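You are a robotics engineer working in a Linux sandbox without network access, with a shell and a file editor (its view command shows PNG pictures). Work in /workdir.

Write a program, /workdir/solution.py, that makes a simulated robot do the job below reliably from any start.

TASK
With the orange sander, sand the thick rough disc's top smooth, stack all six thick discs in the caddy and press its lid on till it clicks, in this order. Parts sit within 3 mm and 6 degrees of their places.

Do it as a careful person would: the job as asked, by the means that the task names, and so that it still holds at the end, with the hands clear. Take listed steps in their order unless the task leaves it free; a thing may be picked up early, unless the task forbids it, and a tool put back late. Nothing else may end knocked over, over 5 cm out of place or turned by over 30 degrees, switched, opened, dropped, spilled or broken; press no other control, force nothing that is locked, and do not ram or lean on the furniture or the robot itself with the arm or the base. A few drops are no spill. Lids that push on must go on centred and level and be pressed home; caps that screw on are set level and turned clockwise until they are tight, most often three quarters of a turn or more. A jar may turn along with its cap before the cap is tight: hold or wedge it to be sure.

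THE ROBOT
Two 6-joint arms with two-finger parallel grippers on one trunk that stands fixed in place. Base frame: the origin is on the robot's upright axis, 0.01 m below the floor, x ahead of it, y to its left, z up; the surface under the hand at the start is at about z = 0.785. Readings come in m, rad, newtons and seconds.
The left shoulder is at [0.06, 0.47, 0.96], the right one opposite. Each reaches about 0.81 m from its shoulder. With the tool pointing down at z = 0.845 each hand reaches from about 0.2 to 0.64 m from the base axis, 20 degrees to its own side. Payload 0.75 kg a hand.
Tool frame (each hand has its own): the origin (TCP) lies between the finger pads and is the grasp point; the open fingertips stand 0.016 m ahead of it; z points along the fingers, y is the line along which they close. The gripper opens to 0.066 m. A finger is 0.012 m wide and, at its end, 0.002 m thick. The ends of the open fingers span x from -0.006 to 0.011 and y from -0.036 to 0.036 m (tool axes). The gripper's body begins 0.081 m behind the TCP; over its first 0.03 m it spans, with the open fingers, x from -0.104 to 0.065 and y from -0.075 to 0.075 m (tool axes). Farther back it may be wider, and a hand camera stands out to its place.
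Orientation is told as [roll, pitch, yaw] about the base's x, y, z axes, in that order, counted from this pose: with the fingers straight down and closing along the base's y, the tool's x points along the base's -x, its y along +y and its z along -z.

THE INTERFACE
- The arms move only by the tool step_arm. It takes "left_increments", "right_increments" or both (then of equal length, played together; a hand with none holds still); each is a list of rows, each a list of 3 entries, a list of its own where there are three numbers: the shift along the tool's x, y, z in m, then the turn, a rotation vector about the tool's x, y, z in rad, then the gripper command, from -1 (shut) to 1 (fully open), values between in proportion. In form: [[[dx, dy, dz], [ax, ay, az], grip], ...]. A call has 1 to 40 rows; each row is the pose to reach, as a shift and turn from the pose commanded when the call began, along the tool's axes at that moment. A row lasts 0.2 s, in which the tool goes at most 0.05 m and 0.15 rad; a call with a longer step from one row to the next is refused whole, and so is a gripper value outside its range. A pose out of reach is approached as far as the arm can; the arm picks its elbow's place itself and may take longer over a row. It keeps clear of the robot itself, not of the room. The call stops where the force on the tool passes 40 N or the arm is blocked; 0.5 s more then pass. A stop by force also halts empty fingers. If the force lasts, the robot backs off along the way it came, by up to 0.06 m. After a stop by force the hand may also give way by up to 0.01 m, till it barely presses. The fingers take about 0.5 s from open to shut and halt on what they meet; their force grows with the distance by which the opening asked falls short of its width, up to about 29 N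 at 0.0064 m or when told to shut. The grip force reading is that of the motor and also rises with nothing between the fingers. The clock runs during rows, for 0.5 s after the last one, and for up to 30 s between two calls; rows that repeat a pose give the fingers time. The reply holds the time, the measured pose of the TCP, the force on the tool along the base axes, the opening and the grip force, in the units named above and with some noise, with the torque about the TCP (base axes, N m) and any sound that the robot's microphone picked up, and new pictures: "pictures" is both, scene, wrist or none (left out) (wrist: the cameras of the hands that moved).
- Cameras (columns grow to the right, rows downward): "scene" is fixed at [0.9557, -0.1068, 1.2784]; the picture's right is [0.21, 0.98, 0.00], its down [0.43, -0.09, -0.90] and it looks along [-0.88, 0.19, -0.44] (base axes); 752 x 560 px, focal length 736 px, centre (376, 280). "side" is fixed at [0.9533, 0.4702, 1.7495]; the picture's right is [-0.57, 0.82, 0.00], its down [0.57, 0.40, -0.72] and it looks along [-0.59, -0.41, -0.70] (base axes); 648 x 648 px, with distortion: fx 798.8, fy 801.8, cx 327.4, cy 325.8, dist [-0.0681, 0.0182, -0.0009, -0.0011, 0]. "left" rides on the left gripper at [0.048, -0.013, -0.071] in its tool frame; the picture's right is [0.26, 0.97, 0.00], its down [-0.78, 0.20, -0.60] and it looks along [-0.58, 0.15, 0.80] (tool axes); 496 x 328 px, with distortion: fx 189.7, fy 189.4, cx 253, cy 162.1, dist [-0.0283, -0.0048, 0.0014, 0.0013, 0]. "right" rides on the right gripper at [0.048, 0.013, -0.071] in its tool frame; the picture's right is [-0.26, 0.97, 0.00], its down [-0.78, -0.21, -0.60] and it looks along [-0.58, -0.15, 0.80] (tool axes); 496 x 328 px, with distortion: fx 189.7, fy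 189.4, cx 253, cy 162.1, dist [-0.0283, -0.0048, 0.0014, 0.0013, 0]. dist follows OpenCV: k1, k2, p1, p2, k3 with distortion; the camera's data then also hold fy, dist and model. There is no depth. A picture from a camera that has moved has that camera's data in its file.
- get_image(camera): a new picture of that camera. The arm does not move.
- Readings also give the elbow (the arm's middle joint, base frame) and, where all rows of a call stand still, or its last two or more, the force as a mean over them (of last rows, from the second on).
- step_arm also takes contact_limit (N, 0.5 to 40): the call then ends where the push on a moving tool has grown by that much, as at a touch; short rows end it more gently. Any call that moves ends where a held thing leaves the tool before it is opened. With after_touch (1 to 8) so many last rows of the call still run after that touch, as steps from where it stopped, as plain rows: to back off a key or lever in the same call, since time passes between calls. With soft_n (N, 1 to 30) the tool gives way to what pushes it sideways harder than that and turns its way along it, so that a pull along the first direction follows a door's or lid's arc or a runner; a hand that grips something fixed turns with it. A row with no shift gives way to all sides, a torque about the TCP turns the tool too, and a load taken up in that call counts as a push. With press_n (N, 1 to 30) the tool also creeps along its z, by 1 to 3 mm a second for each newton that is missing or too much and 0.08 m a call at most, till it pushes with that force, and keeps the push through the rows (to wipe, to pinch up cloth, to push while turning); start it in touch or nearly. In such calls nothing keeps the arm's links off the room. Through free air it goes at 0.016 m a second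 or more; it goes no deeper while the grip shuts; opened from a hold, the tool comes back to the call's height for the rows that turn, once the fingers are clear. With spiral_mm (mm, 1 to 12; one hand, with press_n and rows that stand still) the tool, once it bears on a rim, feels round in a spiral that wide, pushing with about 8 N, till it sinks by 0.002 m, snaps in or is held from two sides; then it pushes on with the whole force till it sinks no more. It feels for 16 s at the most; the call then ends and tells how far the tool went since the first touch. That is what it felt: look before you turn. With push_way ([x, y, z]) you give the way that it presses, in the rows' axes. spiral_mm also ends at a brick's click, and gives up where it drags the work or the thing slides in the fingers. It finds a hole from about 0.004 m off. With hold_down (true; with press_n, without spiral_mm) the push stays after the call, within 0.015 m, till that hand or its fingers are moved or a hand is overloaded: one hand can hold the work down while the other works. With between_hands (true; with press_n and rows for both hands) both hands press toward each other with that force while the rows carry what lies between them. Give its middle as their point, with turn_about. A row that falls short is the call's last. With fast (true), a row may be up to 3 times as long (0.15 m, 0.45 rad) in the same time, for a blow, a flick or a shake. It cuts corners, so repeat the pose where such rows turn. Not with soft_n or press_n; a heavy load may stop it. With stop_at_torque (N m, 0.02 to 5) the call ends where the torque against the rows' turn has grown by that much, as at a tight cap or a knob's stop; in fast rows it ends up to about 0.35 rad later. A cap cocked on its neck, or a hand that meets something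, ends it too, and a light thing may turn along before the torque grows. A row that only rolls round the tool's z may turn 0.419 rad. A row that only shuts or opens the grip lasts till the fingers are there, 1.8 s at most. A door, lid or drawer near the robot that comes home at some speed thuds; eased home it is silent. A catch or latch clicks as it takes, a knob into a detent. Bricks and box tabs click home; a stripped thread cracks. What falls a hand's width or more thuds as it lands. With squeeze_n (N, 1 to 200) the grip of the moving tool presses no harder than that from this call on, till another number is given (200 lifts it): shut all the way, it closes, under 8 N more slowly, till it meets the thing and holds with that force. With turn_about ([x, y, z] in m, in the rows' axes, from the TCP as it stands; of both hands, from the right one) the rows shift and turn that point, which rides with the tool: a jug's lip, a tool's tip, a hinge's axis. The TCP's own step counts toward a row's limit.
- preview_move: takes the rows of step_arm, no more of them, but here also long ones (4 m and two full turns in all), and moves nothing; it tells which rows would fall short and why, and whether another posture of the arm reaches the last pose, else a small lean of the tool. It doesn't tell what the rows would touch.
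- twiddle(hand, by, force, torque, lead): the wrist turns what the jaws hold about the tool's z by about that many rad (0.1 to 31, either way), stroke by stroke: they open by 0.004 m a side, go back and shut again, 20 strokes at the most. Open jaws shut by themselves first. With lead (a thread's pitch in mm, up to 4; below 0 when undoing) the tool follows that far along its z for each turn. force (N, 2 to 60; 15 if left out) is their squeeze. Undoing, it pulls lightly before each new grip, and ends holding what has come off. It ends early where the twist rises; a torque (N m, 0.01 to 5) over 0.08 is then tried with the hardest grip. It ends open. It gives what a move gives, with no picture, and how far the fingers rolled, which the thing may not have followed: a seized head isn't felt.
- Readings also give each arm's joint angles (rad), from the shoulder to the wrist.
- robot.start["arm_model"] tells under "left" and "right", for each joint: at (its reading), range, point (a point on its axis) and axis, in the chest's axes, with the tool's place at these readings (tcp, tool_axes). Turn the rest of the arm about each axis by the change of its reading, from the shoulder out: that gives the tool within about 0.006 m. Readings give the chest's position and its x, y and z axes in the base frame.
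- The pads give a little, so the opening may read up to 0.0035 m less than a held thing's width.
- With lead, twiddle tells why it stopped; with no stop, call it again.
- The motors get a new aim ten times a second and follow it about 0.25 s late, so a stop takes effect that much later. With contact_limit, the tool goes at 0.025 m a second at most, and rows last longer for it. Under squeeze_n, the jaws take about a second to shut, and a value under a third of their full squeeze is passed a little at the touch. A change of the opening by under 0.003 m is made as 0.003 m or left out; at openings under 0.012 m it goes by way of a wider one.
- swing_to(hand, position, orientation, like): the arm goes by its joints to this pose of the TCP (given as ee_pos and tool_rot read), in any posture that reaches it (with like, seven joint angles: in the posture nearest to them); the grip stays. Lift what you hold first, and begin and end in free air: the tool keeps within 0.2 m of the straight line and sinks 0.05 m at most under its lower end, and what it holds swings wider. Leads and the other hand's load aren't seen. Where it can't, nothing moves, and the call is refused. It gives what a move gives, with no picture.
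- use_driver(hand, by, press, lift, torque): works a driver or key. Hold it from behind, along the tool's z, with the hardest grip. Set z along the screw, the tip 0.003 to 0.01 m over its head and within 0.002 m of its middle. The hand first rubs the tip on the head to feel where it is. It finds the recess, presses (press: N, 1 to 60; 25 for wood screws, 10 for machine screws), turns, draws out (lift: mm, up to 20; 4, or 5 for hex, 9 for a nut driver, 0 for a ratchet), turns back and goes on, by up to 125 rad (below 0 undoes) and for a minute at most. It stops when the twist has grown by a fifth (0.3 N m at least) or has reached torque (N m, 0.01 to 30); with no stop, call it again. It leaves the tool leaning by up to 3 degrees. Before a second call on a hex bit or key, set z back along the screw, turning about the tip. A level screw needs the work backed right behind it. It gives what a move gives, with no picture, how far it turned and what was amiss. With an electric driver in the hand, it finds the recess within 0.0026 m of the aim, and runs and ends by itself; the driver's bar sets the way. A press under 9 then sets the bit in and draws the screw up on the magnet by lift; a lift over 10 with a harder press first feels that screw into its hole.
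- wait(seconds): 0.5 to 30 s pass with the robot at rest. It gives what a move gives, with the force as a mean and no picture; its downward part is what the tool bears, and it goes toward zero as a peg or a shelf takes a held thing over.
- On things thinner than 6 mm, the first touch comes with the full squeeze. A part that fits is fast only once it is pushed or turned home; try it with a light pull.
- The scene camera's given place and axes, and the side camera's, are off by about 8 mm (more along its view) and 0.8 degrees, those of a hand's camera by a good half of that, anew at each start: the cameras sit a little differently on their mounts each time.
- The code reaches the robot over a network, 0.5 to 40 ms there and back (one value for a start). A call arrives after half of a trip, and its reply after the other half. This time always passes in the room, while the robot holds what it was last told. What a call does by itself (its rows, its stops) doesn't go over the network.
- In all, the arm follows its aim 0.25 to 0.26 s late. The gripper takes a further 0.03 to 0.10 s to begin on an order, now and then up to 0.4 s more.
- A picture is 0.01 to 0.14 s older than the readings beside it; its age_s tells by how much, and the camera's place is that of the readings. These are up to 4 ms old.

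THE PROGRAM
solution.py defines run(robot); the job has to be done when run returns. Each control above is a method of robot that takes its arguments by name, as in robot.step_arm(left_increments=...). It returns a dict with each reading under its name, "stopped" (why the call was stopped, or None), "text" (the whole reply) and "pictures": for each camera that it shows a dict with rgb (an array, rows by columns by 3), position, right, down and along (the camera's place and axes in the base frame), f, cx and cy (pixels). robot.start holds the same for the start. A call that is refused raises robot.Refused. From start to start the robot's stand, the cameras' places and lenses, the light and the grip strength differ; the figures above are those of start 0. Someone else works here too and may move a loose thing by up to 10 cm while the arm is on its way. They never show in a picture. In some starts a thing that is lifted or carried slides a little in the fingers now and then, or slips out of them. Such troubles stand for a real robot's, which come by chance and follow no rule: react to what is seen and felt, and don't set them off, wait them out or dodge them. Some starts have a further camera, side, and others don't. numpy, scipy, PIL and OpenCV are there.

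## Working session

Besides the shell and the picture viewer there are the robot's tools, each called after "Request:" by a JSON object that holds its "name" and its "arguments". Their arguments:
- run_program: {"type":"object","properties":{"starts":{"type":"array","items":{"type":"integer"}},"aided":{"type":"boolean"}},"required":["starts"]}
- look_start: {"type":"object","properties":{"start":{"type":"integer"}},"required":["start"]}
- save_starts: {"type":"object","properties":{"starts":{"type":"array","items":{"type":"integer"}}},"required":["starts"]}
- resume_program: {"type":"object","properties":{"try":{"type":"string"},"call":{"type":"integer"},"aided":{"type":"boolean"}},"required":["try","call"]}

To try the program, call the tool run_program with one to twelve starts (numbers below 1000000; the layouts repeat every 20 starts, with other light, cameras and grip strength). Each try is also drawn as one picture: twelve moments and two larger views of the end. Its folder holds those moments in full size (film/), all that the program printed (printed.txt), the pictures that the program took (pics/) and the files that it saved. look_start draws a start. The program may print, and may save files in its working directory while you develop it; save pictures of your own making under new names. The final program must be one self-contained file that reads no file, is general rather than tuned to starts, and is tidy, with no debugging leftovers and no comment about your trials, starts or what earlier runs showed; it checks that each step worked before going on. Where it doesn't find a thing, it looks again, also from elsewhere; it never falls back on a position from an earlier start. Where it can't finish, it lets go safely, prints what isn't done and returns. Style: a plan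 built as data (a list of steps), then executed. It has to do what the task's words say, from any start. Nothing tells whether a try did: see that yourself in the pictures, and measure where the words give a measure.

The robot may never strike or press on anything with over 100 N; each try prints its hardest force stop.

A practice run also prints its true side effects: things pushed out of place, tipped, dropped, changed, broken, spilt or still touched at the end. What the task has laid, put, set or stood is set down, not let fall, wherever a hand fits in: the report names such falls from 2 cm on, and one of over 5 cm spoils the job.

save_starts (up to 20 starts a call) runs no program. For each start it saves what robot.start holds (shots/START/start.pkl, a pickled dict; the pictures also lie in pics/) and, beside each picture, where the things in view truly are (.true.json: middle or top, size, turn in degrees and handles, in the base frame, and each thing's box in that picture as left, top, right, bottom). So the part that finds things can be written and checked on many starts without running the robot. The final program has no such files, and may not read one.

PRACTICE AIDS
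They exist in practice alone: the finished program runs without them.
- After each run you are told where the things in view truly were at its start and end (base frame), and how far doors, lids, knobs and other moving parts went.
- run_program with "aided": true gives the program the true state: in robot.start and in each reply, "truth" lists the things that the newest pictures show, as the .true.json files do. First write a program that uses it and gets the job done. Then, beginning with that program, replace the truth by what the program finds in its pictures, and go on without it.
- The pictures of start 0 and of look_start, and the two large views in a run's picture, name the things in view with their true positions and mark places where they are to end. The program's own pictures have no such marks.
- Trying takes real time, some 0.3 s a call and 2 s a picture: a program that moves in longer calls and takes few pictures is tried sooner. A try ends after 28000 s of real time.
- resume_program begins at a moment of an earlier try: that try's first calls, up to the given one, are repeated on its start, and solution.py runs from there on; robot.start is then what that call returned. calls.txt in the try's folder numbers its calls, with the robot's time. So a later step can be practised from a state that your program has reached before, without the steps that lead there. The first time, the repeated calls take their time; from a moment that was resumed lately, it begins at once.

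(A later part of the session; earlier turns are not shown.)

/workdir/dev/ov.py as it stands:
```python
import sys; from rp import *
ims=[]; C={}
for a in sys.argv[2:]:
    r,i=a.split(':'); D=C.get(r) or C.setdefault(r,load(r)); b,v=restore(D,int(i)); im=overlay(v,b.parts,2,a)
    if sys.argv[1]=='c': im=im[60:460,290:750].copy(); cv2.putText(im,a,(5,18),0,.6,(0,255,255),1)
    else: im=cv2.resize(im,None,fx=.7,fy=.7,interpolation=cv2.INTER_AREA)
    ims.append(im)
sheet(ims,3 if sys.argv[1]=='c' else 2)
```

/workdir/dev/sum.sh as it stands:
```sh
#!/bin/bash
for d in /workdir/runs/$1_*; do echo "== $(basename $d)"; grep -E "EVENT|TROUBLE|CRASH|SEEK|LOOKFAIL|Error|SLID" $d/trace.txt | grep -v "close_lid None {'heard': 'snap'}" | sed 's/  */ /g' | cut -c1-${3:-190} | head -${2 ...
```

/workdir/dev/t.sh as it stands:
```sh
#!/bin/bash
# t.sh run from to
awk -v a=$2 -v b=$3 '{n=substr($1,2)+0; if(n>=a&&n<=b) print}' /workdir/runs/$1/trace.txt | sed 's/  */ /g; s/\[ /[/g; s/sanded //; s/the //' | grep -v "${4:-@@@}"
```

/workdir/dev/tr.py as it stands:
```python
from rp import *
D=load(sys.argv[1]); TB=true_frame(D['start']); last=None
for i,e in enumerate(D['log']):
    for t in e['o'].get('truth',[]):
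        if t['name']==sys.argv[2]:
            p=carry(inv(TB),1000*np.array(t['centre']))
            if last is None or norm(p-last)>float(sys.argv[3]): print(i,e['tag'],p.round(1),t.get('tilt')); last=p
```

Request:
{"name": "run_program", "arguments": {"starts": [200,201,202,204,206,207,210,211,215,218], "aided": true}}

```text
start 200: the program ran to its end; ended at 316 s after 172 calls; force stops 0; side effects: none; picture: runs/016_start200/film.png
truly, at the start (base frame, m): orange sander middle [0.307, -0.151, 0.8], turned -92.0 degrees; thick rough disc middle [0.312, -0.011, 0.799], turned -92.0 degrees; thick sanded disc middle [0.418, 0.181, 0.795], turned -92.0 degrees; thick sanded disc middle [0.415, 0.101, 0.795], turned -55.0 degrees; thick sanded disc middle [0.413, 0.021, 0.795], turned -18.0 degrees; thick sanded disc middle [0.41, -0.059, 0.795], turned 19.0 degrees; thick sanded disc middle [0.408, -0.139, 0.795], turned 56.0 degrees; caddy lid middle [0.319, 0.224, 0.798], turned -92.0 degrees; sanding board middle [0.355, 0.023, 0.783], turned -92.0 degrees; disc caddy middle [0.316, 0.129, 0.808], turned -92.0 degrees; wooden blank middle [0.501, -0.12, 0.768], turned -72.0 degrees; sanded wooden disc middle [0.505, 0.055, 0.771], turned -92.0 degrees; folded sandpaper middle [0.518, -0.168, 0.777], its own corners [[0.482, -0.148, 0.767], [0.484, -0.157, 0.798], [0.547, -0.145, 0.798], [0.545, -0.137, 0.767]], 53% lying open; sanded wooden disc middle [0.524, 0.032, 0.773], turned -92.0 degrees; sanded wooden disc middle [0.499, 0.072, 0.768], turned -92.0 degrees; sanded wooden disc middle [0.507, 0.086, 0.775], turned -92.0 degrees
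truly, at the end (base frame, m): orange sander middle [0.307, -0.15, 0.8], turned -92.0 degrees; thick rough disc middle [0.315, 0.13, 0.792], turned -100.0 degrees; thick sanded disc middle [0.317, 0.13, 0.822], turned -93.0 degrees; thick sanded disc middle [0.316, 0.129, 0.816], turned -57.0 degrees; thick sanded disc middle [0.315, 0.13, 0.81], turned -19.0 degrees; thick sanded disc middle [0.316, 0.129, 0.804], turned 17.0 degrees; thick sanded disc middle [0.317, 0.13, 0.798], turned 54.0 degrees; caddy lid middle [0.316, 0.13, 0.84], turned -94.0 degrees; drill battery middle [0.279, 0.406, 0.802], turned -92.0 degrees; wooden key fob middle [0.415, -0.363, 0.831], turned -75.0 degrees; white tape strip middle [0.447, -0.34, 0.847], turned -24.0 degrees; narrow-taped wooden blank middle [0.45, -0.348, 0.844], turned -89.0 degrees; cordless drill middle [0.372, 0.372, 0.806], turned -92.0 degrees; wooden blank middle [0.456, -0.36, 0.838], turned -51.0 degrees; drill trigger middle [0.402, 0.4, 0.803], slid to -0.0 (shut 0.0, open 0.008); drill direction switch middle [0.414, 0.378, 0.807], slid to 0.003 (shut -0.003, open 0.003)
truly, parts that move: drill trigger slides from 0 (shut) to 8 (open) mm: -0 at the start, -0 to -0 on the way, -0 at the end; drill direction switch slides from -3 (shut) to 3 (open) mm: 3 at the start, 3 to 3 on the way, 3 at the end; drill speed slider slides from 0 (shut) to 10 (open) mm: 0 at the start, 0 to 0 on the way, 0 at the end
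Done.

start 201: the program ran to its end; ended at 285 s after 151 calls; force stops 0; side effects: none; picture: runs/016_start201/film.png
truly, at the start (base frame, m): orange sander middle [0.34, -0.213, 0.818], turned -91.0 degrees; thick rough disc middle [0.344, -0.073, 0.818], turned -91.0 degrees; thick sanded disc middle [0.449, 0.119, 0.814], turned -91.0 degrees; thick sanded disc middle [0.447, 0.039, 0.814], turned -54.0 degrees; thick sanded disc middle [0.445, -0.041, 0.814], turned -17.0 degrees; thick sanded disc middle [0.443, -0.121, 0.814], turned 20.0 degrees; thick sanded disc middle [0.441, -0.201, 0.814], turned 57.0 degrees; caddy lid middle [0.35, 0.162, 0.816], turned -91.0 degrees; sanding board middle [0.387, -0.039, 0.801], turned -91.0 degrees; disc caddy middle [0.347, 0.067, 0.827], turned -91.0 degrees; wooden blank middle [0.534, -0.181, 0.786], turned -71.0 degrees; folded sandpaper middle [0.552, -0.229, 0.795], its own corners [[0.515, -0.21, 0.785], [0.517, -0.218, 0.816], [0.58, -0.206, 0.816], [0.578, -0.198, 0.785]], 53% lying open; sanded wooden disc middle [0.536, -0.006, 0.789], turned -91.0 degrees; white tape strip middle [0.481, -0.402, 0.866], turned -23.0 degrees; sanded wooden disc middle [0.555, -0.029, 0.791], turned -92.0 degrees; sanded wooden disc middle [0.531, 0.011, 0.786], turned -91.0 degrees
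truly, at the end (base frame, m): orange sander middle [0.341, -0.214, 0.818], turned -92.0 degrees; thick rough disc middle [0.347, 0.066, 0.81], turned -91.0 degrees; thick sanded disc middle [0.347, 0.066, 0.84], turned -96.0 degrees; thick sanded disc middle [0.347, 0.066, 0.834], turned -54.0 degrees; thick sanded disc middle [0.347, 0.065, 0.828], turned -17.0 degrees; thick sanded disc middle [0.347, 0.066, 0.822], turned 21.0 degrees; thick sanded disc middle [0.347, 0.066, 0.816], turned 58.0 degrees; caddy lid middle [0.347, 0.066, 0.858], turned -94.0 degrees; drill battery middle [0.308, 0.343, 0.82], turned -91.0 degrees; wooden key fob middle [0.449, -0.425, 0.849], turned -74.0 degrees; white tape strip middle [0.481, -0.402, 0.866], turned -23.0 degrees; narrow-taped wooden blank middle [0.485, -0.409, 0.862], turned -89.0 degrees; cordless drill middle [0.401, 0.311, 0.824], turned -91.0 degrees; black cash book cover middle [0.378, 0.368, 0.792], turned to -0.0 degrees (shut 0.0, open 175.0); wooden blank middle [0.491, -0.421, 0.856], turned -51.0 degrees; shrink-wrapped fob pack middle [0.443, -0.425, 0.817], turned -89.0 degrees
truly, parts that move: black cash book cover turns from 0 (shut) to 175 (open) degrees: -0 at the start, -0 to -0 on the way, -0 at the end; drill speed slider slides from 0 (shut) to 10 (open) mm: 0 at the start, 0 to 0 on the way, 0 at the end
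Done.

start 202: the program ran to its end; ended at 259 s after 127 calls; force stops 0; side effects: none; picture: runs/016_start202/film.png
truly, at the start (base frame, m): orange sander middle [0.355, -0.247, 0.802], turned -93.0 degrees; thick rough disc middle [0.364, -0.107, 0.802], turned -93.0 degrees; thick sanded disc middle [0.475, 0.082, 0.798], turned -93.0 degrees; thick sanded disc middle [0.47, 0.002, 0.798], turned -56.0 degrees; thick sanded disc middle [0.465, -0.078, 0.798], turned -19.0 degrees; thick sanded disc middle [0.461, -0.158, 0.798], turned 18.0 degrees; thick sanded disc middle [0.456, -0.238, 0.798], turned 55.0 degrees; caddy lid middle [0.377, 0.128, 0.8], turned -93.0 degrees; disc caddy middle [0.372, 0.033, 0.811], turned -93.0 degrees; sanding board middle [0.408, -0.074, 0.785], turned -93.0 degrees; cordless drill middle [0.434, 0.275, 0.808], turned -93.0 degrees; drill battery middle [0.342, 0.311, 0.804], turned -93.0 degrees; drill direction switch middle [0.476, 0.279, 0.809], slid to 0.003 (shut -0.003, open 0.003); sanded wooden disc middle [0.561, -0.015, 0.777], turned -93.0 degrees; sanded wooden disc middle [0.553, -0.029, 0.77], turned -93.0 degrees; sanded wooden disc middle [0.57, 0.003, 0.773], turned -93.0 degrees
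truly, at the end (base frame, m): orange sander middle [0.355, -0.249, 0.802], turned -94.0 degrees; thick rough disc middle [0.371, 0.032, 0.795], turned -100.0 degrees; thick sanded disc middle [0.37, 0.033, 0.824], turned -84.0 degrees; thick sanded disc middle [0.372, 0.033, 0.818], turned -56.0 degrees; thick sanded disc middle [0.371, 0.033, 0.812], turned -17.0 degrees; thick sanded disc middle [0.371, 0.033, 0.806], turned 19.0 degrees; thick sanded disc middle [0.372, 0.033, 0.8], turned 56.0 degrees; caddy lid middle [0.371, 0.033, 0.842], turned -92.0 degrees; drill battery middle [0.342, 0.311, 0.804], turned -93.0 degrees; white tape strip middle [0.49, -0.44, 0.85], turned -25.0 degrees; narrow-taped wooden blank middle [0.493, -0.448, 0.846], turned -91.0 degrees; wooden blank middle [0.499, -0.46, 0.84], turned -53.0 degrees; wooden blank middle [0.492, -0.41, 0.823], turned 6.0 degrees; wooden blank middle [0.508, -0.454, 0.841], turned -20.0 degrees; black cash book cover middle [0.412, 0.333, 0.776], turned to -0.0 degrees (shut 0.0, open 175.0); black cash book middle [0.412, 0.331, 0.773], turned -93.0 degrees
truly, parts that move: drill direction switch slides from -3 (shut) to 3 (open) mm: 3 at the start, 3 to 3 on the way, 3 at the end; black cash book cover turns from 0 (shut) to 175 (open) degrees: -0 at the start, -0 to -0 on the way, -0 at the end; drill trigger slides from 0 (shut) to 8 (open) mm: -0 at the start, -0 to -0 on the way, -0 at the end
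Done.

start 204: the program ran to its end; ended at 291 s after 146 calls; force stops 0; side effects: none; picture: runs/016_start204/film.png
truly, at the start (base frame, m): orange sander middle [0.358, -0.121, 0.813], turned -88.0 degrees; thick rough disc middle [0.353, 0.019, 0.813], turned -88.0 degrees; thick sanded disc middle [0.446, 0.218, 0.809], turned -88.0 degrees; thick sanded disc middle [0.449, 0.138, 0.809], turned -51.0 degrees; thick sanded disc middle [0.452, 0.058, 0.809], turned -14.0 degrees; thick sanded disc middle [0.455, -0.022, 0.809], turned 23.0 degrees; thick sanded disc middle [0.458, -0.102, 0.809], turned 60.0 degrees; caddy lid middle [0.344, 0.254, 0.811], turned -88.0 degrees; sanding board middle [0.394, 0.056, 0.797], turned -88.0 degrees; disc caddy middle [0.348, 0.159, 0.822], turned -88.0 degrees; wooden blank middle [0.55, -0.076, 0.781], turned -68.0 degrees; folded sandpaper middle [0.57, -0.124, 0.79], its own corners [[0.533, -0.106, 0.78], [0.535, -0.114, 0.811], [0.597, -0.099, 0.811], [0.595, -0.091, 0.78]], 53% lying open; open carton middle [0.549, -0.293, 0.847], turned -85.0 degrees; white tape strip middle [0.579, -0.308, 0.861], turned -84.0 degrees; wide-taped wooden blank middle [0.582, -0.31, 0.859], turned -88.0 degrees; sanded wooden disc middle [0.562, 0.077, 0.786], turned -88.0 degrees
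truly, at the end (base frame, m): orange sander middle [0.358, -0.121, 0.813], turned -88.0 degrees; thick rough disc middle [0.347, 0.159, 0.806], turned -94.0 degrees; thick sanded disc middle [0.348, 0.158, 0.836], turned -89.0 degrees; thick sanded disc middle [0.348, 0.158, 0.83], turned -51.0 degrees; thick sanded disc middle [0.348, 0.158, 0.824], turned -15.0 degrees; thick sanded disc middle [0.348, 0.158, 0.818], turned 22.0 degrees; thick sanded disc middle [0.347, 0.159, 0.812], turned 59.0 degrees; caddy lid middle [0.348, 0.159, 0.854], turned -88.0 degrees; drill battery middle [0.291, 0.432, 0.816], turned -88.0 degrees; cordless drill middle [0.386, 0.406, 0.819], turned -88.0 degrees; black cash book cover middle [0.359, 0.462, 0.787], turned to -0.0 degrees (shut 0.0, open 175.0); black cash book middle [0.359, 0.46, 0.784], turned -87.0 degrees; drill torque collar middle [0.464, 0.454, 0.817], turned to 288.0 degrees (shut 0.0, open 288.0); patterned exercise book cover middle [0.435, 0.46, 0.791], turned to -0.0 degrees (shut 0.0, open 175.0); drill speed slider middle [0.489, 0.413, 0.818], slid to 0.0 (shut 0.0, open 0.01); patterned exercise book middle [0.435, 0.459, 0.789], turned -85.0 degrees
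truly, parts that move: drill trigger slides from 0 (shut) to 8 (open) mm: -0 at the start, -0 to -0 on the way, -0 at the end; black cash book cover turns from 0 (shut) to 175 (open) degrees: -0 at the start, -0 to -0 on the way, -0 at the end; drill torque collar turns from 0 (shut) to 288 (open) degrees: 288 at the start, 288 to 288 on the way, 288 at the end; patterned exercise book cover turns from 0 (shut) to 175 (open) degrees: -0 at the start, -0 to -0 on the way, -0 at the end; chuck sleeve turns from 0 (shut) to 180 (open) degrees: 0 at the start, 0 to 0 on the way, 0 at the end; drill speed slider slides from 0 (shut) to 10 (open) mm: 0 at the start, 0 to 0 on the way, 0 at the end
Done.

start 206: the program ran to its end; ended at 268 s after 129 calls; force stops 0; side effects: none; picture: runs/016_start206/film.png
truly, at the start (base frame, m): orange sander middle [0.301, -0.187, 0.808], turned -91.0 degrees; thick rough disc middle [0.303, -0.047, 0.807], turned -91.0 degrees; thick sanded disc middle [0.405, 0.147, 0.803], turned -91.0 degrees; thick sanded disc middle [0.404, 0.067, 0.803], turned -54.0 degrees; thick sanded disc middle [0.403, -0.013, 0.803], turned -17.0 degrees; thick sanded disc middle [0.402, -0.093, 0.803], turned 20.0 degrees; thick sanded disc middle [0.401, -0.173, 0.803], turned 57.0 degrees; caddy lid middle [0.305, 0.188, 0.806], turned -91.0 degrees; disc caddy middle [0.304, 0.093, 0.816], turned -91.0 degrees; sanding board middle [0.345, -0.013, 0.791], turned -91.0 degrees; wooden blank middle [0.494, -0.152, 0.776], turned -71.0 degrees; wooden blank middle [0.446, -0.343, 0.829], turned 9.0 degrees; cordless drill middle [0.354, 0.337, 0.814], turned -91.0 degrees; sanded wooden disc middle [0.495, 0.054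, 0.783], turned -91.0 degrees; sanded wooden disc middle [0.489, 0.04, 0.776], turned -91.0 degrees; folded sandpaper middle [0.513, -0.2, 0.785], its own corners [[0.476, -0.181, 0.775], [0.478, -0.189, 0.806], [0.541, -0.177, 0.806], [0.539, -0.168, 0.775]], 53% lying open
truly, at the end (base frame, m): orange sander middle [0.3, -0.185, 0.808], turned -91.0 degrees; thick rough disc middle [0.304, 0.095, 0.8], turned -99.0 degrees; thick sanded disc middle [0.303, 0.095, 0.83], turned -90.0 degrees; thick sanded disc middle [0.303, 0.094, 0.824], turned -53.0 degrees; thick sanded disc middle [0.304, 0.094, 0.818], turned -17.0 degrees; thick sanded disc middle [0.303, 0.094, 0.812], turned 20.0 degrees; thick sanded disc middle [0.303, 0.095, 0.806], turned 60.0 degrees; caddy lid middle [0.303, 0.094, 0.848], turned -90.0 degrees; wooden key fob middle [0.413, -0.397, 0.839], turned -74.0 degrees; white tape strip middle [0.445, -0.374, 0.855], turned -23.0 degrees; drill battery middle [0.261, 0.369, 0.81], turned -91.0 degrees; narrow-taped wooden blank middle [0.449, -0.381, 0.852], turned -88.0 degrees; drill trigger middle [0.384, 0.365, 0.811], slid to -0.0 (shut 0.0, open 0.008); cordless drill middle [0.354, 0.337, 0.814], turned -91.0 degrees; wooden blank middle [0.455, -0.393, 0.846], turned -50.0 degrees; drill direction switch middle [0.397, 0.344, 0.815], slid to 0.003 (shut -0.003, open 0.003)
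truly, parts that move: drill trigger slides from 0 (shut) to 8 (open) mm: -0 at the start, -0 to -0 on the way, -0 at the end; drill direction switch slides from -3 (shut) to 3 (open) mm: 3 at the start, 3 to 3 on the way, 3 at the end; black cash book cover turns from 0 (shut) to 175 (open) degrees: -0 at the start, -0 to -0 on the way, -0 at the end; drill torque collar turns from 0 (shut) to 288 (open) degrees: 288 at the start, 288 to 288 on the way, 288 at the end; drill speed slider slides from 0 (shut) to 10 (open) mm: 0 at the start, 0 to 0 on the way, 0 at the end
Done.

start 207: the program ran to its end; ended at 288 s after 154 calls; force stops 0; side effects: none; picture: runs/016_start207/film.png
truly, at the start (base frame, m): orange sander middle [0.382, -0.237, 0.799], turned -91.0 degrees; thick rough disc middle [0.385, -0.097, 0.798], turned -91.0 degrees; thick sanded disc middle [0.489, 0.095, 0.794], turned -91.0 degrees; thick sanded disc middle [0.487, 0.015, 0.794], turned -54.0 degrees; thick sanded disc middle [0.486, -0.065, 0.794], turned -17.0 degrees; thick sanded disc middle [0.484, -0.145, 0.794], turned 20.0 degrees; thick sanded disc middle [0.482, -0.224, 0.794], turned 57.0 degrees; caddy lid middle [0.39, 0.138, 0.797], turned -91.0 degrees; disc caddy middle [0.388, 0.043, 0.807], turned -91.0 degrees; drill battery middle [0.348, 0.319, 0.801], turned -91.0 degrees; cordless drill middle [0.441, 0.287, 0.805], turned -91.0 degrees; drill direction switch middle [0.483, 0.293, 0.805], slid to 0.003 (shut -0.003, open 0.003); sanding board middle [0.428, -0.063, 0.782], turned -91.0 degrees; drill trigger middle [0.471, 0.315, 0.802], slid to -0.0 (shut 0.0, open 0.008); black cash book cover middle [0.417, 0.344, 0.773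], turned to -0.0 degrees (shut 0.0, open 175.0); black cash book middle [0.417, 0.343, 0.77], turned -91.0 degrees
truly, at the end (base frame, m): orange sander middle [0.382, -0.237, 0.799], turned -91.0 degrees; thick rough disc middle [0.387, 0.043, 0.791], turned -80.0 degrees; thick sanded disc middle [0.388, 0.043, 0.821], turned -85.0 degrees; thick sanded disc middle [0.387, 0.043, 0.815], turned -52.0 degrees; thick sanded disc middle [0.387, 0.042, 0.809], turned -15.0 degrees; thick sanded disc middle [0.386, 0.042, 0.803], turned 24.0 degrees; thick sanded disc middle [0.387, 0.042, 0.797], turned 57.0 degrees; caddy lid middle [0.387, 0.042, 0.839], turned -88.0 degrees; drill battery middle [0.348, 0.319, 0.801], turned -91.0 degrees; wooden key fob middle [0.492, -0.449, 0.83], turned -74.0 degrees; black cash book cover middle [0.417, 0.344, 0.773], turned to -0.0 degrees (shut 0.0, open 175.0); black cash book middle [0.417, 0.343, 0.77], turned -91.0 degrees; white tape strip middle [0.524, -0.425, 0.846], turned -23.0 degrees; drill trigger middle [0.471, 0.315, 0.802], slid to -0.0 (shut 0.0, open 0.008); cordless drill middle [0.441, 0.287, 0.805], turned -91.0 degrees; narrow-taped wooden blank middle [0.527, -0.433, 0.843], turned -89.0 degrees
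truly, parts that move: drill direction switch slides from -3 (shut) to 3 (open) mm: 3 at the start, 3 to 3 on the way, 3 at the end; drill trigger slides from 0 (shut) to 8 (open) mm: -0 at the start, -0 to -0 on the way, -0 at the end; black cash book cover turns from 0 (shut) to 175 (open) degrees: -0 at the start, -0 to -0 on the way, -0 at the end; drill speed slider slides from 0 (shut) to 10 (open) mm: 0 at the start, 0 to 0 on the way, 0 at the end
Done.

start 210: the program ran to its end; ended at 372 s after 205 calls; force stops 0; side effects: none; picture: runs/016_start210/film.png
truly, at the start (base frame, m): orange sander middle [0.44, -0.229, 0.808], turned -86.0 degrees; thick rough disc middle [0.429, -0.089, 0.808], turned -86.0 degrees; thick sanded disc middle [0.514, 0.113, 0.804], turned -86.0 degrees; thick sanded disc middle [0.52, 0.033, 0.804], turned -49.0 degrees; thick sanded disc middle [0.526, -0.047, 0.804], turned -12.0 degrees; thick sanded disc middle [0.532, -0.127, 0.804], turned 25.0 degrees; thick sanded disc middle [0.538, -0.206, 0.804], turned 62.0 degrees; caddy lid middle [0.411, 0.145, 0.806], turned -86.0 degrees; sanding board middle [0.468, -0.051, 0.792], turned -86.0 degrees; disc caddy middle [0.418, 0.05, 0.817], turned -86.0 degrees; drill battery middle [0.351, 0.322, 0.811], turned -86.0 degrees; sanded wooden disc middle [0.614, -0.003, 0.78], turned -86.0 degrees; wooden blank middle [0.629, -0.177, 0.776], turned -66.0 degrees; sanded wooden disc middle [0.607, 0.014, 0.776], turned -86.0 degrees; cordless drill middle [0.447, 0.298, 0.814], turned -86.0 degrees; sanded wooden disc middle [0.612, 0.028, 0.783], turned -86.0 degrees
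truly, at the end (base frame, m): orange sander middle [0.438, -0.228, 0.808], turned -86.0 degrees; thick rough disc middle [0.419, 0.052, 0.801], turned -76.0 degrees; thick sanded disc middle [0.419, 0.051, 0.831], turned -83.0 degrees; thick sanded disc middle [0.418, 0.051, 0.825], turned -77.0 degrees; thick sanded disc middle [0.419, 0.051, 0.819], turned -7.0 degrees; thick sanded disc middle [0.419, 0.051, 0.813], turned 29.0 degrees; thick sanded disc middle [0.418, 0.052, 0.807], turned 69.0 degrees; caddy lid middle [0.419, 0.051, 0.848], turned -82.0 degrees; drill battery middle [0.351, 0.322, 0.811], turned -86.0 degrees; black cash book cover middle [0.418, 0.353, 0.782], turned to -0.0 degrees (shut 0.0, open 175.0); black cash book middle [0.418, 0.352, 0.779], turned -85.0 degrees; drill trigger middle [0.474, 0.329, 0.812], slid to -0.0 (shut 0.0, open 0.008); cordless drill middle [0.447, 0.298, 0.814], turned -86.0 degrees; scrap backing board middle [0.416, 0.506, 0.784], turned -2.0 degrees; chuck sleeve middle [0.526, 0.381, 0.812], turned to 0.0 degrees (shut 0.0, open 180.0); drill torque collar middle [0.523, 0.35, 0.812], turned to 288.0 degrees (shut 0.0, open 288.0)
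truly, parts that move: drill direction switch slides from -3 (shut) to 3 (open) mm: 3 at the start, 3 to 3 on the way, 3 at the end; drill trigger slides from 0 (shut) to 8 (open) mm: -0 at the start, -0 to -0 on the way, -0 at the end; black cash book cover turns from 0 (shut) to 175 (open) degrees: -0 at the start, -0 to -0 on the way, -0 at the end; chuck sleeve turns from 0 (shut) to 180 (open) degrees: 0 at the start, 0 to 0 on the way, 0 at the end; drill torque collar turns from 0 (shut) to 288 (open) degrees: 288 at the start, 288 to 288 on the way, 288 at the end; drill speed slider slides from 0 (shut) to 10 (open) mm: 0 at the start, 0 to 0 on the way, 0 at the end
Done.

start 211: the program ran to its end; ended at 315 s after 158 calls; force stops 0; side effects: none; picture: runs/016_start211/film.png
truly, at the start (base frame, m): orange sander middle [0.386, -0.156, 0.805], turned -86.0 degrees; thick rough disc middle [0.377, -0.016, 0.804], turned -86.0 degrees; thick sanded disc middle [0.464, 0.185, 0.8], turned -86.0 degrees; thick sanded disc middle [0.469, 0.105, 0.8], turned -49.0 degrees; thick sanded disc middle [0.474, 0.025, 0.8], turned -12.0 degrees; thick sanded disc middle [0.479, -0.054, 0.8], turned 25.0 degrees; thick sanded disc middle [0.484, -0.134, 0.8], turned 62.0 degrees; caddy lid middle [0.362, 0.219, 0.803], turned -86.0 degrees; sanding board middle [0.416, 0.022, 0.788], turned -86.0 degrees; disc caddy middle [0.368, 0.124, 0.813], turned -86.0 degrees; wooden blank middle [0.576, -0.106, 0.773], turned -66.0 degrees; cordless drill middle [0.399, 0.371, 0.81], turned -86.0 degrees; drill battery middle [0.304, 0.396, 0.807], turned -86.0 degrees; wooden blank middle [0.541, -0.301, 0.826], turned 13.0 degrees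; folded sandpaper middle [0.598, -0.153, 0.781], its own corners [[0.56, -0.136, 0.771], [0.562, -0.144, 0.803], [0.624, -0.127, 0.803], [0.621, -0.119, 0.771]], 53% lying open; sanded wooden disc middle [0.562, 0.069, 0.776], turned -86.0 degrees
truly, at the end (base frame, m): orange sander middle [0.385, -0.156, 0.805], turned -86.0 degrees; thick rough disc middle [0.367, 0.123, 0.797], turned -73.0 degrees; thick sanded disc middle [0.367, 0.124, 0.827], turned -85.0 degrees; thick sanded disc middle [0.367, 0.124, 0.821], turned -49.0 degrees; thick sanded disc middle [0.367, 0.124, 0.815], turned -12.0 degrees; thick sanded disc middle [0.367, 0.123, 0.809], turned 26.0 degrees; thick sanded disc middle [0.368, 0.124, 0.803], turned 62.0 degrees; caddy lid middle [0.367, 0.124, 0.845], turned -86.0 degrees; drill battery middle [0.304, 0.396, 0.807], turned -86.0 degrees; cordless drill middle [0.399, 0.371, 0.81], turned -86.0 degrees; drill direction switch middle [0.441, 0.381, 0.811], slid to 0.003 (shut -0.003, open 0.003); black cash book cover middle [0.371, 0.427, 0.779], turned to -0.0 degrees (shut 0.0, open 175.0); black cash book middle [0.371, 0.425, 0.776], turned -86.0 degrees; drill torque collar middle [0.476, 0.422, 0.809], turned to 288.0 degrees (shut 0.0, open 288.0); chuck sleeve middle [0.479, 0.453, 0.809], turned to 0.0 degrees (shut 0.0, open 180.0); patterned exercise book cover middle [0.447, 0.428, 0.783], turned to -0.0 degrees (shut 0.0, open 175.0)
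truly, parts that move: drill trigger slides from 0 (shut) to 8 (open) mm: -0 at the start, -0 to -0 on the way, -0 at the end; drill direction switch slides from -3 (shut) to 3 (open) mm: 3 at the start, 3 to 3 on the way, 3 at the end; black cash book cover turns from 0 (shut) to 175 (open) degrees: -0 at the start, -0 to -0 on the way, -0 at the end; drill torque collar turns from 0 (shut) to 288 (open) degrees: 288 at the start, 288 to 288 on the way, 288 at the end; chuck sleeve turns from 0 (shut) to 180 (open) degrees: 0 at the start, 0 to 0 on the way, 0 at the end; patterned exercise book cover turns from 0 (shut) to 175 (open) degrees: -0 at the start, -0 to -0 on the way, -0 at the end; drill speed slider slides from 0 (shut) to 10 (open) mm: 0 at the start, 0 to 0 on the way, 0 at the end
Done.

start 215: the program ran to its end; ended at 360 s after 195 calls; force stops 0; side effects: none; picture: runs/016_start215/film.png
truly, at the start (base frame, m): orange sander middle [0.361, -0.156, 0.801], turned -86.0 degrees; thick rough disc middle [0.351, -0.016, 0.801], turned -86.0 degrees; thick sanded disc middle [0.439, 0.185, 0.797], turned -86.0 degrees; thick sanded disc middle [0.444, 0.105, 0.797], turned -49.0 degrees; thick sanded disc middle [0.449, 0.025, 0.797], turned -12.0 degrees; thick sanded disc middle [0.454, -0.055, 0.797], turned 25.0 degrees; thick sanded disc middle [0.459, -0.135, 0.797], turned 62.0 degrees; caddy lid middle [0.336, 0.218, 0.799], turned -86.0 degrees; sanding board middle [0.391, 0.021, 0.784], turned -86.0 degrees; disc caddy middle [0.342, 0.123, 0.81], turned -86.0 degrees; wooden blank middle [0.551, -0.106, 0.769], turned -66.0 degrees; sanded wooden disc middle [0.537, 0.068, 0.772], turned -86.0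 degrees; sanded wooden disc middle [0.558, 0.047, 0.774], turned -87.0 degrees; folded sandpaper middle [0.573, -0.153, 0.778], its own corners [[0.535, -0.137, 0.768], [0.537, -0.145, 0.799], [0.598, -0.127, 0.799], [0.596, -0.119, 0.768]], 53% lying open; sanded wooden disc middle [0.53, 0.085, 0.769], turned -86.0 degrees; sanded wooden disc middle [0.536, 0.099, 0.776], turned -86.0 degrees
truly, at the end (base frame, m): orange sander middle [0.362, -0.155, 0.801], turned -86.0 degrees; thick rough disc middle [0.343, 0.122, 0.793], turned -90.0 degrees; thick sanded disc middle [0.343, 0.123, 0.823], turned -83.0 degrees; thick sanded disc middle [0.343, 0.123, 0.817], turned -47.0 degrees; thick sanded disc middle [0.343, 0.123, 0.811], turned -11.0 degrees; thick sanded disc middle [0.343, 0.122, 0.805], turned 28.0 degrees; thick sanded disc middle [0.343, 0.123, 0.799], turned 61.0 degrees; caddy lid middle [0.343, 0.123, 0.841], turned -84.0 degrees; drill battery middle [0.279, 0.395, 0.803], turned -86.0 degrees; cordless drill middle [0.374, 0.371, 0.807], turned -86.0 degrees; drill trigger middle [0.402, 0.401, 0.804], slid to -0.0 (shut 0.0, open 0.008); drill direction switch middle [0.416, 0.381, 0.808], slid to 0.003 (shut -0.003, open 0.003); black cash book cover middle [0.346, 0.426, 0.775], turned to -0.0 degrees (shut 0.0, open 175.0); black cash book middle [0.346, 0.425, 0.772], turned -86.0 degrees; drill torque collar middle [0.45, 0.422, 0.805], turned to 288.0 degrees (shut 0.0, open 288.0); wooden key fob middle [0.488, -0.357, 0.832], turned -69.0 degrees
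truly, parts that move: drill trigger slides from 0 (shut) to 8 (open) mm: -0 at the start, -0 to -0 on the way, -0 at the end; drill direction switch slides from -3 (shut) to 3 (open) mm: 3 at the start, 3 to 3 on the way, 3 at the end; black cash book cover turns from 0 (shut) to 175 (open) degrees: -0 at the start, -0 to -0 on the way, -0 at the end; drill torque collar turns from 0 (shut) to 288 (open) degrees: 288 at the start, 288 to 288 on the way, 288 at the end; drill speed slider slides from 0 (shut) to 10 (open) mm: 0 at the start, 0 to 0 on the way, 0 at the end
Trying to sand the rough disc's top: the sander is not in the fingers
Done.

start 218: the program ran to its end; ended at 355 s after 197 calls; force stops 0; side effects: none; picture: runs/016_start218/film.png
truly, at the start (base frame, m): orange sander middle [0.414, -0.136, 0.807], turned -94.0 degrees; thick rough disc middle [0.424, 0.003, 0.807], turned -94.0 degrees; thick sanded disc middle [0.538, 0.19, 0.803], turned -94.0 degrees; thick sanded disc middle [0.532, 0.111, 0.803], turned -57.0 degrees; thick sanded disc middle [0.527, 0.031, 0.803], turned -20.0 degrees; thick sanded disc middle [0.521, -0.049, 0.803], turned 17.0 degrees; thick sanded disc middle [0.515, -0.129, 0.803], turned 54.0 degrees; caddy lid middle [0.441, 0.238, 0.805], turned -94.0 degrees; disc caddy middle [0.435, 0.143, 0.816], turned -94.0 degrees; sanding board middle [0.469, 0.035, 0.791], turned -94.0 degrees; drill battery middle [0.408, 0.421, 0.81], turned -94.0 degrees; cordless drill middle [0.5, 0.384, 0.813], turned -94.0 degrees; wooden blank middle [0.549, -0.301, 0.828], turned 5.0 degrees; white tape strip middle [0.546, -0.332, 0.855], turned -26.0 degrees; wooden key fob middle [0.513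, -0.353, 0.839], turned -77.0 degrees; drill direction switch middle [0.543, 0.388, 0.814], slid to 0.003 (shut -0.003, open 0.003)
truly, at the end (base frame, m): orange sander middle [0.412, -0.136, 0.807], turned -94.0 degrees; thick rough disc middle [0.432, 0.144, 0.8], turned -83.0 degrees; thick sanded disc middle [0.432, 0.144, 0.83], turned -94.0 degrees; thick sanded disc middle [0.433, 0.144, 0.824], turned -54.0 degrees; thick sanded disc middle [0.432, 0.145, 0.818], turned -48.0 degrees; thick sanded disc middle [0.432, 0.145, 0.812], turned 22.0 degrees; thick sanded disc middle [0.432, 0.145, 0.806], turned 58.0 degrees; caddy lid middle [0.433, 0.145, 0.847], turned -92.0 degrees; drill battery middle [0.408, 0.421, 0.81], turned -94.0 degrees; wooden key fob middle [0.513, -0.353, 0.839], turned -77.0 degrees; cordless drill middle [0.5, 0.384, 0.813], turned -94.0 degrees; white tape strip middle [0.546, -0.332, 0.855], turned -26.0 degrees; shrink-wrapped fob pack middle [0.507, -0.353, 0.806], turned -92.0 degrees; narrow-taped wooden blank middle [0.549, -0.339, 0.851], turned -92.0 degrees; black cash book cover middle [0.479, 0.442, 0.781], turned to -0.0 degrees (shut 0.0, open 175.0); black cash book middle [0.479, 0.441, 0.778], turned -94.0 degrees
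truly, parts that move: drill direction switch slides from -3 (shut) to 3 (open) mm: 3 at the start, 3 to 3 on the way, 3 at the end; black cash book cover turns from 0 (shut) to 175 (open) degrees: -0 at the start, -0 to -0 on the way, -0 at the end; drill trigger slides from 0 (shut) to 8 (open) mm: -0 at the start, -0 to -0 on the way, -0 at the end; drill speed slider slides from 0 (shut) to 10 (open) mm: 0 at the start, 0 to 0 on the way, 0 at the end
Done.
```

```bash
cd /workdir && dev/sum.sh 016 10 170; dev/t.sh 016_start215 11 17 | cut -c1-160; cd dev; python3 tr.py 016_start215 'orange sander' 5 | head -5
```

```text
== 016_start200
#7 SEEK the sander True [ -63.2 -136.1 1.5] slant 3 T[ -61.6 -136.0 0.5] t0 0.4s
== 016_start201
#7 SEEK the sander True [ -94.5 -121.7 2.0] slant 4 T[ -94.0 -120.4 -0.5] t0 0.1s
== 016_start202
#56 held [-97.0 103.3 54.0] slant 1 T[-97.6 102.4 54.0] t1 SLID [-0.0 0.1 -2.8 -0.0 -0.0 0.0]
== 016_start204
#7 SEEK the sander True [ -81.6 -118.2 2.0] slant 3 T[ -80.5 -118.1 -0.5] t0 0.4s
== 016_start206
== 016_start207
#11 held [-103.3 -34.7 55.5] slant 1 T[-102.9 -34.5 56.5] t1 SLID [ 0.0 0.0 -7.2 0.0 0.0 -0.0]
#129 SEEK the lid True [-110.9 171.4 -0.6] slant 0 T[-111.4 172.4 0.5] t0 0.1s
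== 016_start210
#67 stack/bring_to_caddy/fetch/pick/approach/use l tips [-73.2 115.7 112.5] corr [0.0 0.0 0.0] F [ 1.5 -0.2 0.7] op 43.9 LOOKFAIL
#68 stack/bring_to_caddy/fetch/pick/approach/use/move l tips [-118.5 78.5 101.8] corr [0.0 0.0 0.0] F [ 0.8 -0.1 -0.7] op 66.0 LOOKFAIL
== 016_start211
== 016_start215
#11 EVENT sand/fetch/carry_over/travel/move stopped in row 5 (right hand): the held thing left the tool; the commanded pose is now the measured one {'stopped in row 5 (ri
#11 TROUBLE sand/fetch/carry_over/travel/move the sander is not in the fingers
#14 SEEK the sander True [-101.2 -176.2 -0.6] slant 0 T[-101.2 -176.0 -0.5] t0 0.1s
== 016_start218
#11 EVENT sand/fetch/carry_over/travel/move stopped in row 5 (right hand): held thing left the tool; the commanded pose is now the measured one {'stopped in row
#11 TROUBLE sand/fetch/carry_over/travel/move sander is not in the fingers
#14 sand/fetch/pick/approach/travel/move r tips [-101.8 -128.2 59.8] corr [-0.3 0.8 -0.1] F [0.9 0.1 1.3] op 65.7 
#14 fit sander 0.25 [-101.2 -129.2 -0.6] [0.0 0.0 0.1] T[-101.2 -176.0 -0.5] t0
#14 fit sander 0.94 [-101.8 -176.5 0.7] [0.6 -0.4 0.5] T[-101.2 -176.0 -0.5] t0
#14 fit sander 0.96 [-101.2 -176.2 -0.6] [-0.0 -0.0 0.6] T[-101.2 -176.0 -0.5] t0
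#14 SEEK sander True [-101.2 -176.2 -0.6] slant 0 T[-101.2 -176.0 -0.5] t0 0.1s
#15 sand/fetch/pick/approach/travel/move r tips [-100.6 -177.2 58.2] corr [0.1 -0.6 -0.3] F [1.2 0.8 1.0] op 65.7 
#15 fit sander 0.93 [-101.4 -176.3 -0.6] [-0.0 -0.0 0.3] T[-101.2 -176.0 -0.5] t0
#16 sand/fetch/pick/home_in/move r tips [-101.2 -177.1 38.2] corr [0.2 -0.2 0.2] F [-0.6 0.2 1.1] op 65.7 
#16 fit sander 0.91 [-101.5 -176.3 -0.6] [-0.0 -0.0 0.4] T[-101.2 -176.0 -0.5] t0
#17 sand/fetch/pick/home_in/move r tips [-101.1 -176.9 17.8] corr [0.1 -0.4 -0.1] F [1.1 1.4 1.4] op 65.7 
#17 fit sander 0.90 [-101.5 -176.3 -0.6] [-0.0 -0.0 0.5] T[-101.2 -176.0 -0.5] t0
0 find_board [ -99.1 -175.2   15. ] 0
19 sand/fetch/carry_over/travel/move [-101.2  -32.7   76. ] 1
20 sand/home_in/move [-100.4  -34.8   37. ] 1
21 sand [-100.9  -42.8   33. ] 0
26 sand [-105.5  -36.5   33. ] 1
```

```bash
cd /workdir && for s in 200 201 204; do dev/t.sh 016_start$s 7 7 tips| cut -c1-100 | head -5; done; dev/t.sh 016_start210 69 70 fit | cut -c1-160; grep -h "approach/use" runs/01[356]*/trace.txt | sed 's/.*corr//; s/F.*//' | tr -d '[]' | awk '{printf "%d ", sqrt($1*$1+$2*$2+$3*$3)}'; cd dev; python3 ov.py f 016_start210:67 016_start210:68 016_start210:69 016_start201:8
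```

```text
#7 fit sander 0.00 [-100.0 -175.0 0.0] [0.0 0.0 0.0] T[-61.6 -136.0 0.5] t0
#7 fit sander 0.83 [-63.2 -136.1 1.4] [-0.7 3.0 -1.8] T[-61.6 -136.0 0.5] t0
#7 fit sander 0.78 [-62.9 -134.8 -0.6] [-0.0 0.0 -1.3] T[-61.6 -136.0 0.5] t0
#7 fit sander 0.61 [-63.9 -136.7 2.1] [2.2 3.3 1.5] T[-61.6 -136.0 0.5] t0
#7 fit sander 0.78 [-62.9 -134.8 -0.6] [-0.0 0.0 -1.3] T[-61.6 -136.0 0.5] t0
#7 fit sander 0.14 [-100.0 -175.0 0.0] [0.0 0.0 0.0] T[-94.0 -120.4 -0.5] t0
#7 fit sander 0.46 [-95.3 -142.8 -0.4] [2.5 -3.8 0.2] T[-94.0 -120.4 -0.5] t0
#7 fit sander 0.20 [-95.3 -142.8 -0.6] [0.0 0.0 0.2] T[-94.0 -120.4 -0.5] t0
#7 fit sander 0.94 [-94.5 -121.7 2.0] [0.4 3.6 0.6] T[-94.0 -120.4 -0.5] t0
#7 fit sander 0.76 [-94.2 -119.6 -0.6] [-0.0 0.0 0.1] T[-94.0 -120.4 -0.5] t0
#7 fit sander 0.00 [-100.0 -175.0 0.0] [0.0 0.0 0.0] T[-80.5 -118.1 -0.5] t0
#7 fit sander 0.43 [-82.8 -145.9 3.1] [-0.5 -4.3 0.5] T[-80.5 -118.1 -0.5] t0
#7 fit sander 0.21 [-82.8 -145.9 -0.6] [0.0 0.0 0.5] T[-80.5 -118.1 -0.5] t0
#7 fit sander 0.38 [-71.6 -142.6 1.5] [-2.5 -4.8 3.3] T[-80.5 -118.1 -0.5] t0
#7 fit sander 0.26 [-71.6 -142.6 -0.6] [0.0 0.0 3.3] T[-80.5 -118.1 -0.5] t0
#69 stack/bring_to_caddy/fetch/pick/approach/use/move l tips [-91.9 132.0 102.6] corr [-2.5 -30.3 -13.7] F [3.0 -3.1 0.5] op 66.0 
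#70 stack/bring_to_caddy/fetch/pick/approach/travel/move l tips [-116.4 36.2 57.9] corr [-1.0 -0.4 -0.3] F [0.6 -2.4 1.8] op 66.0 
23 17 2 0 3 0 3 0 21 24 0 0 2 0 18 13 1 4 5 7 0 2 1 0 13 18 8 8 6 8 7 8 25 21 2 1 8 7 0 0 1 0 25 16 2 3 1 0 8 15 0 0 0 2 6 11 3 3 2 0 10 18 0 0 17 18 2 0 5 1 7 8 15 15 1 0 17 18 1 1 9 8 21 0 0 33 3 1 3 1 9 11 0 1 2 0 18 14 0 2 5 1 11 18 0 1 3 0 
```

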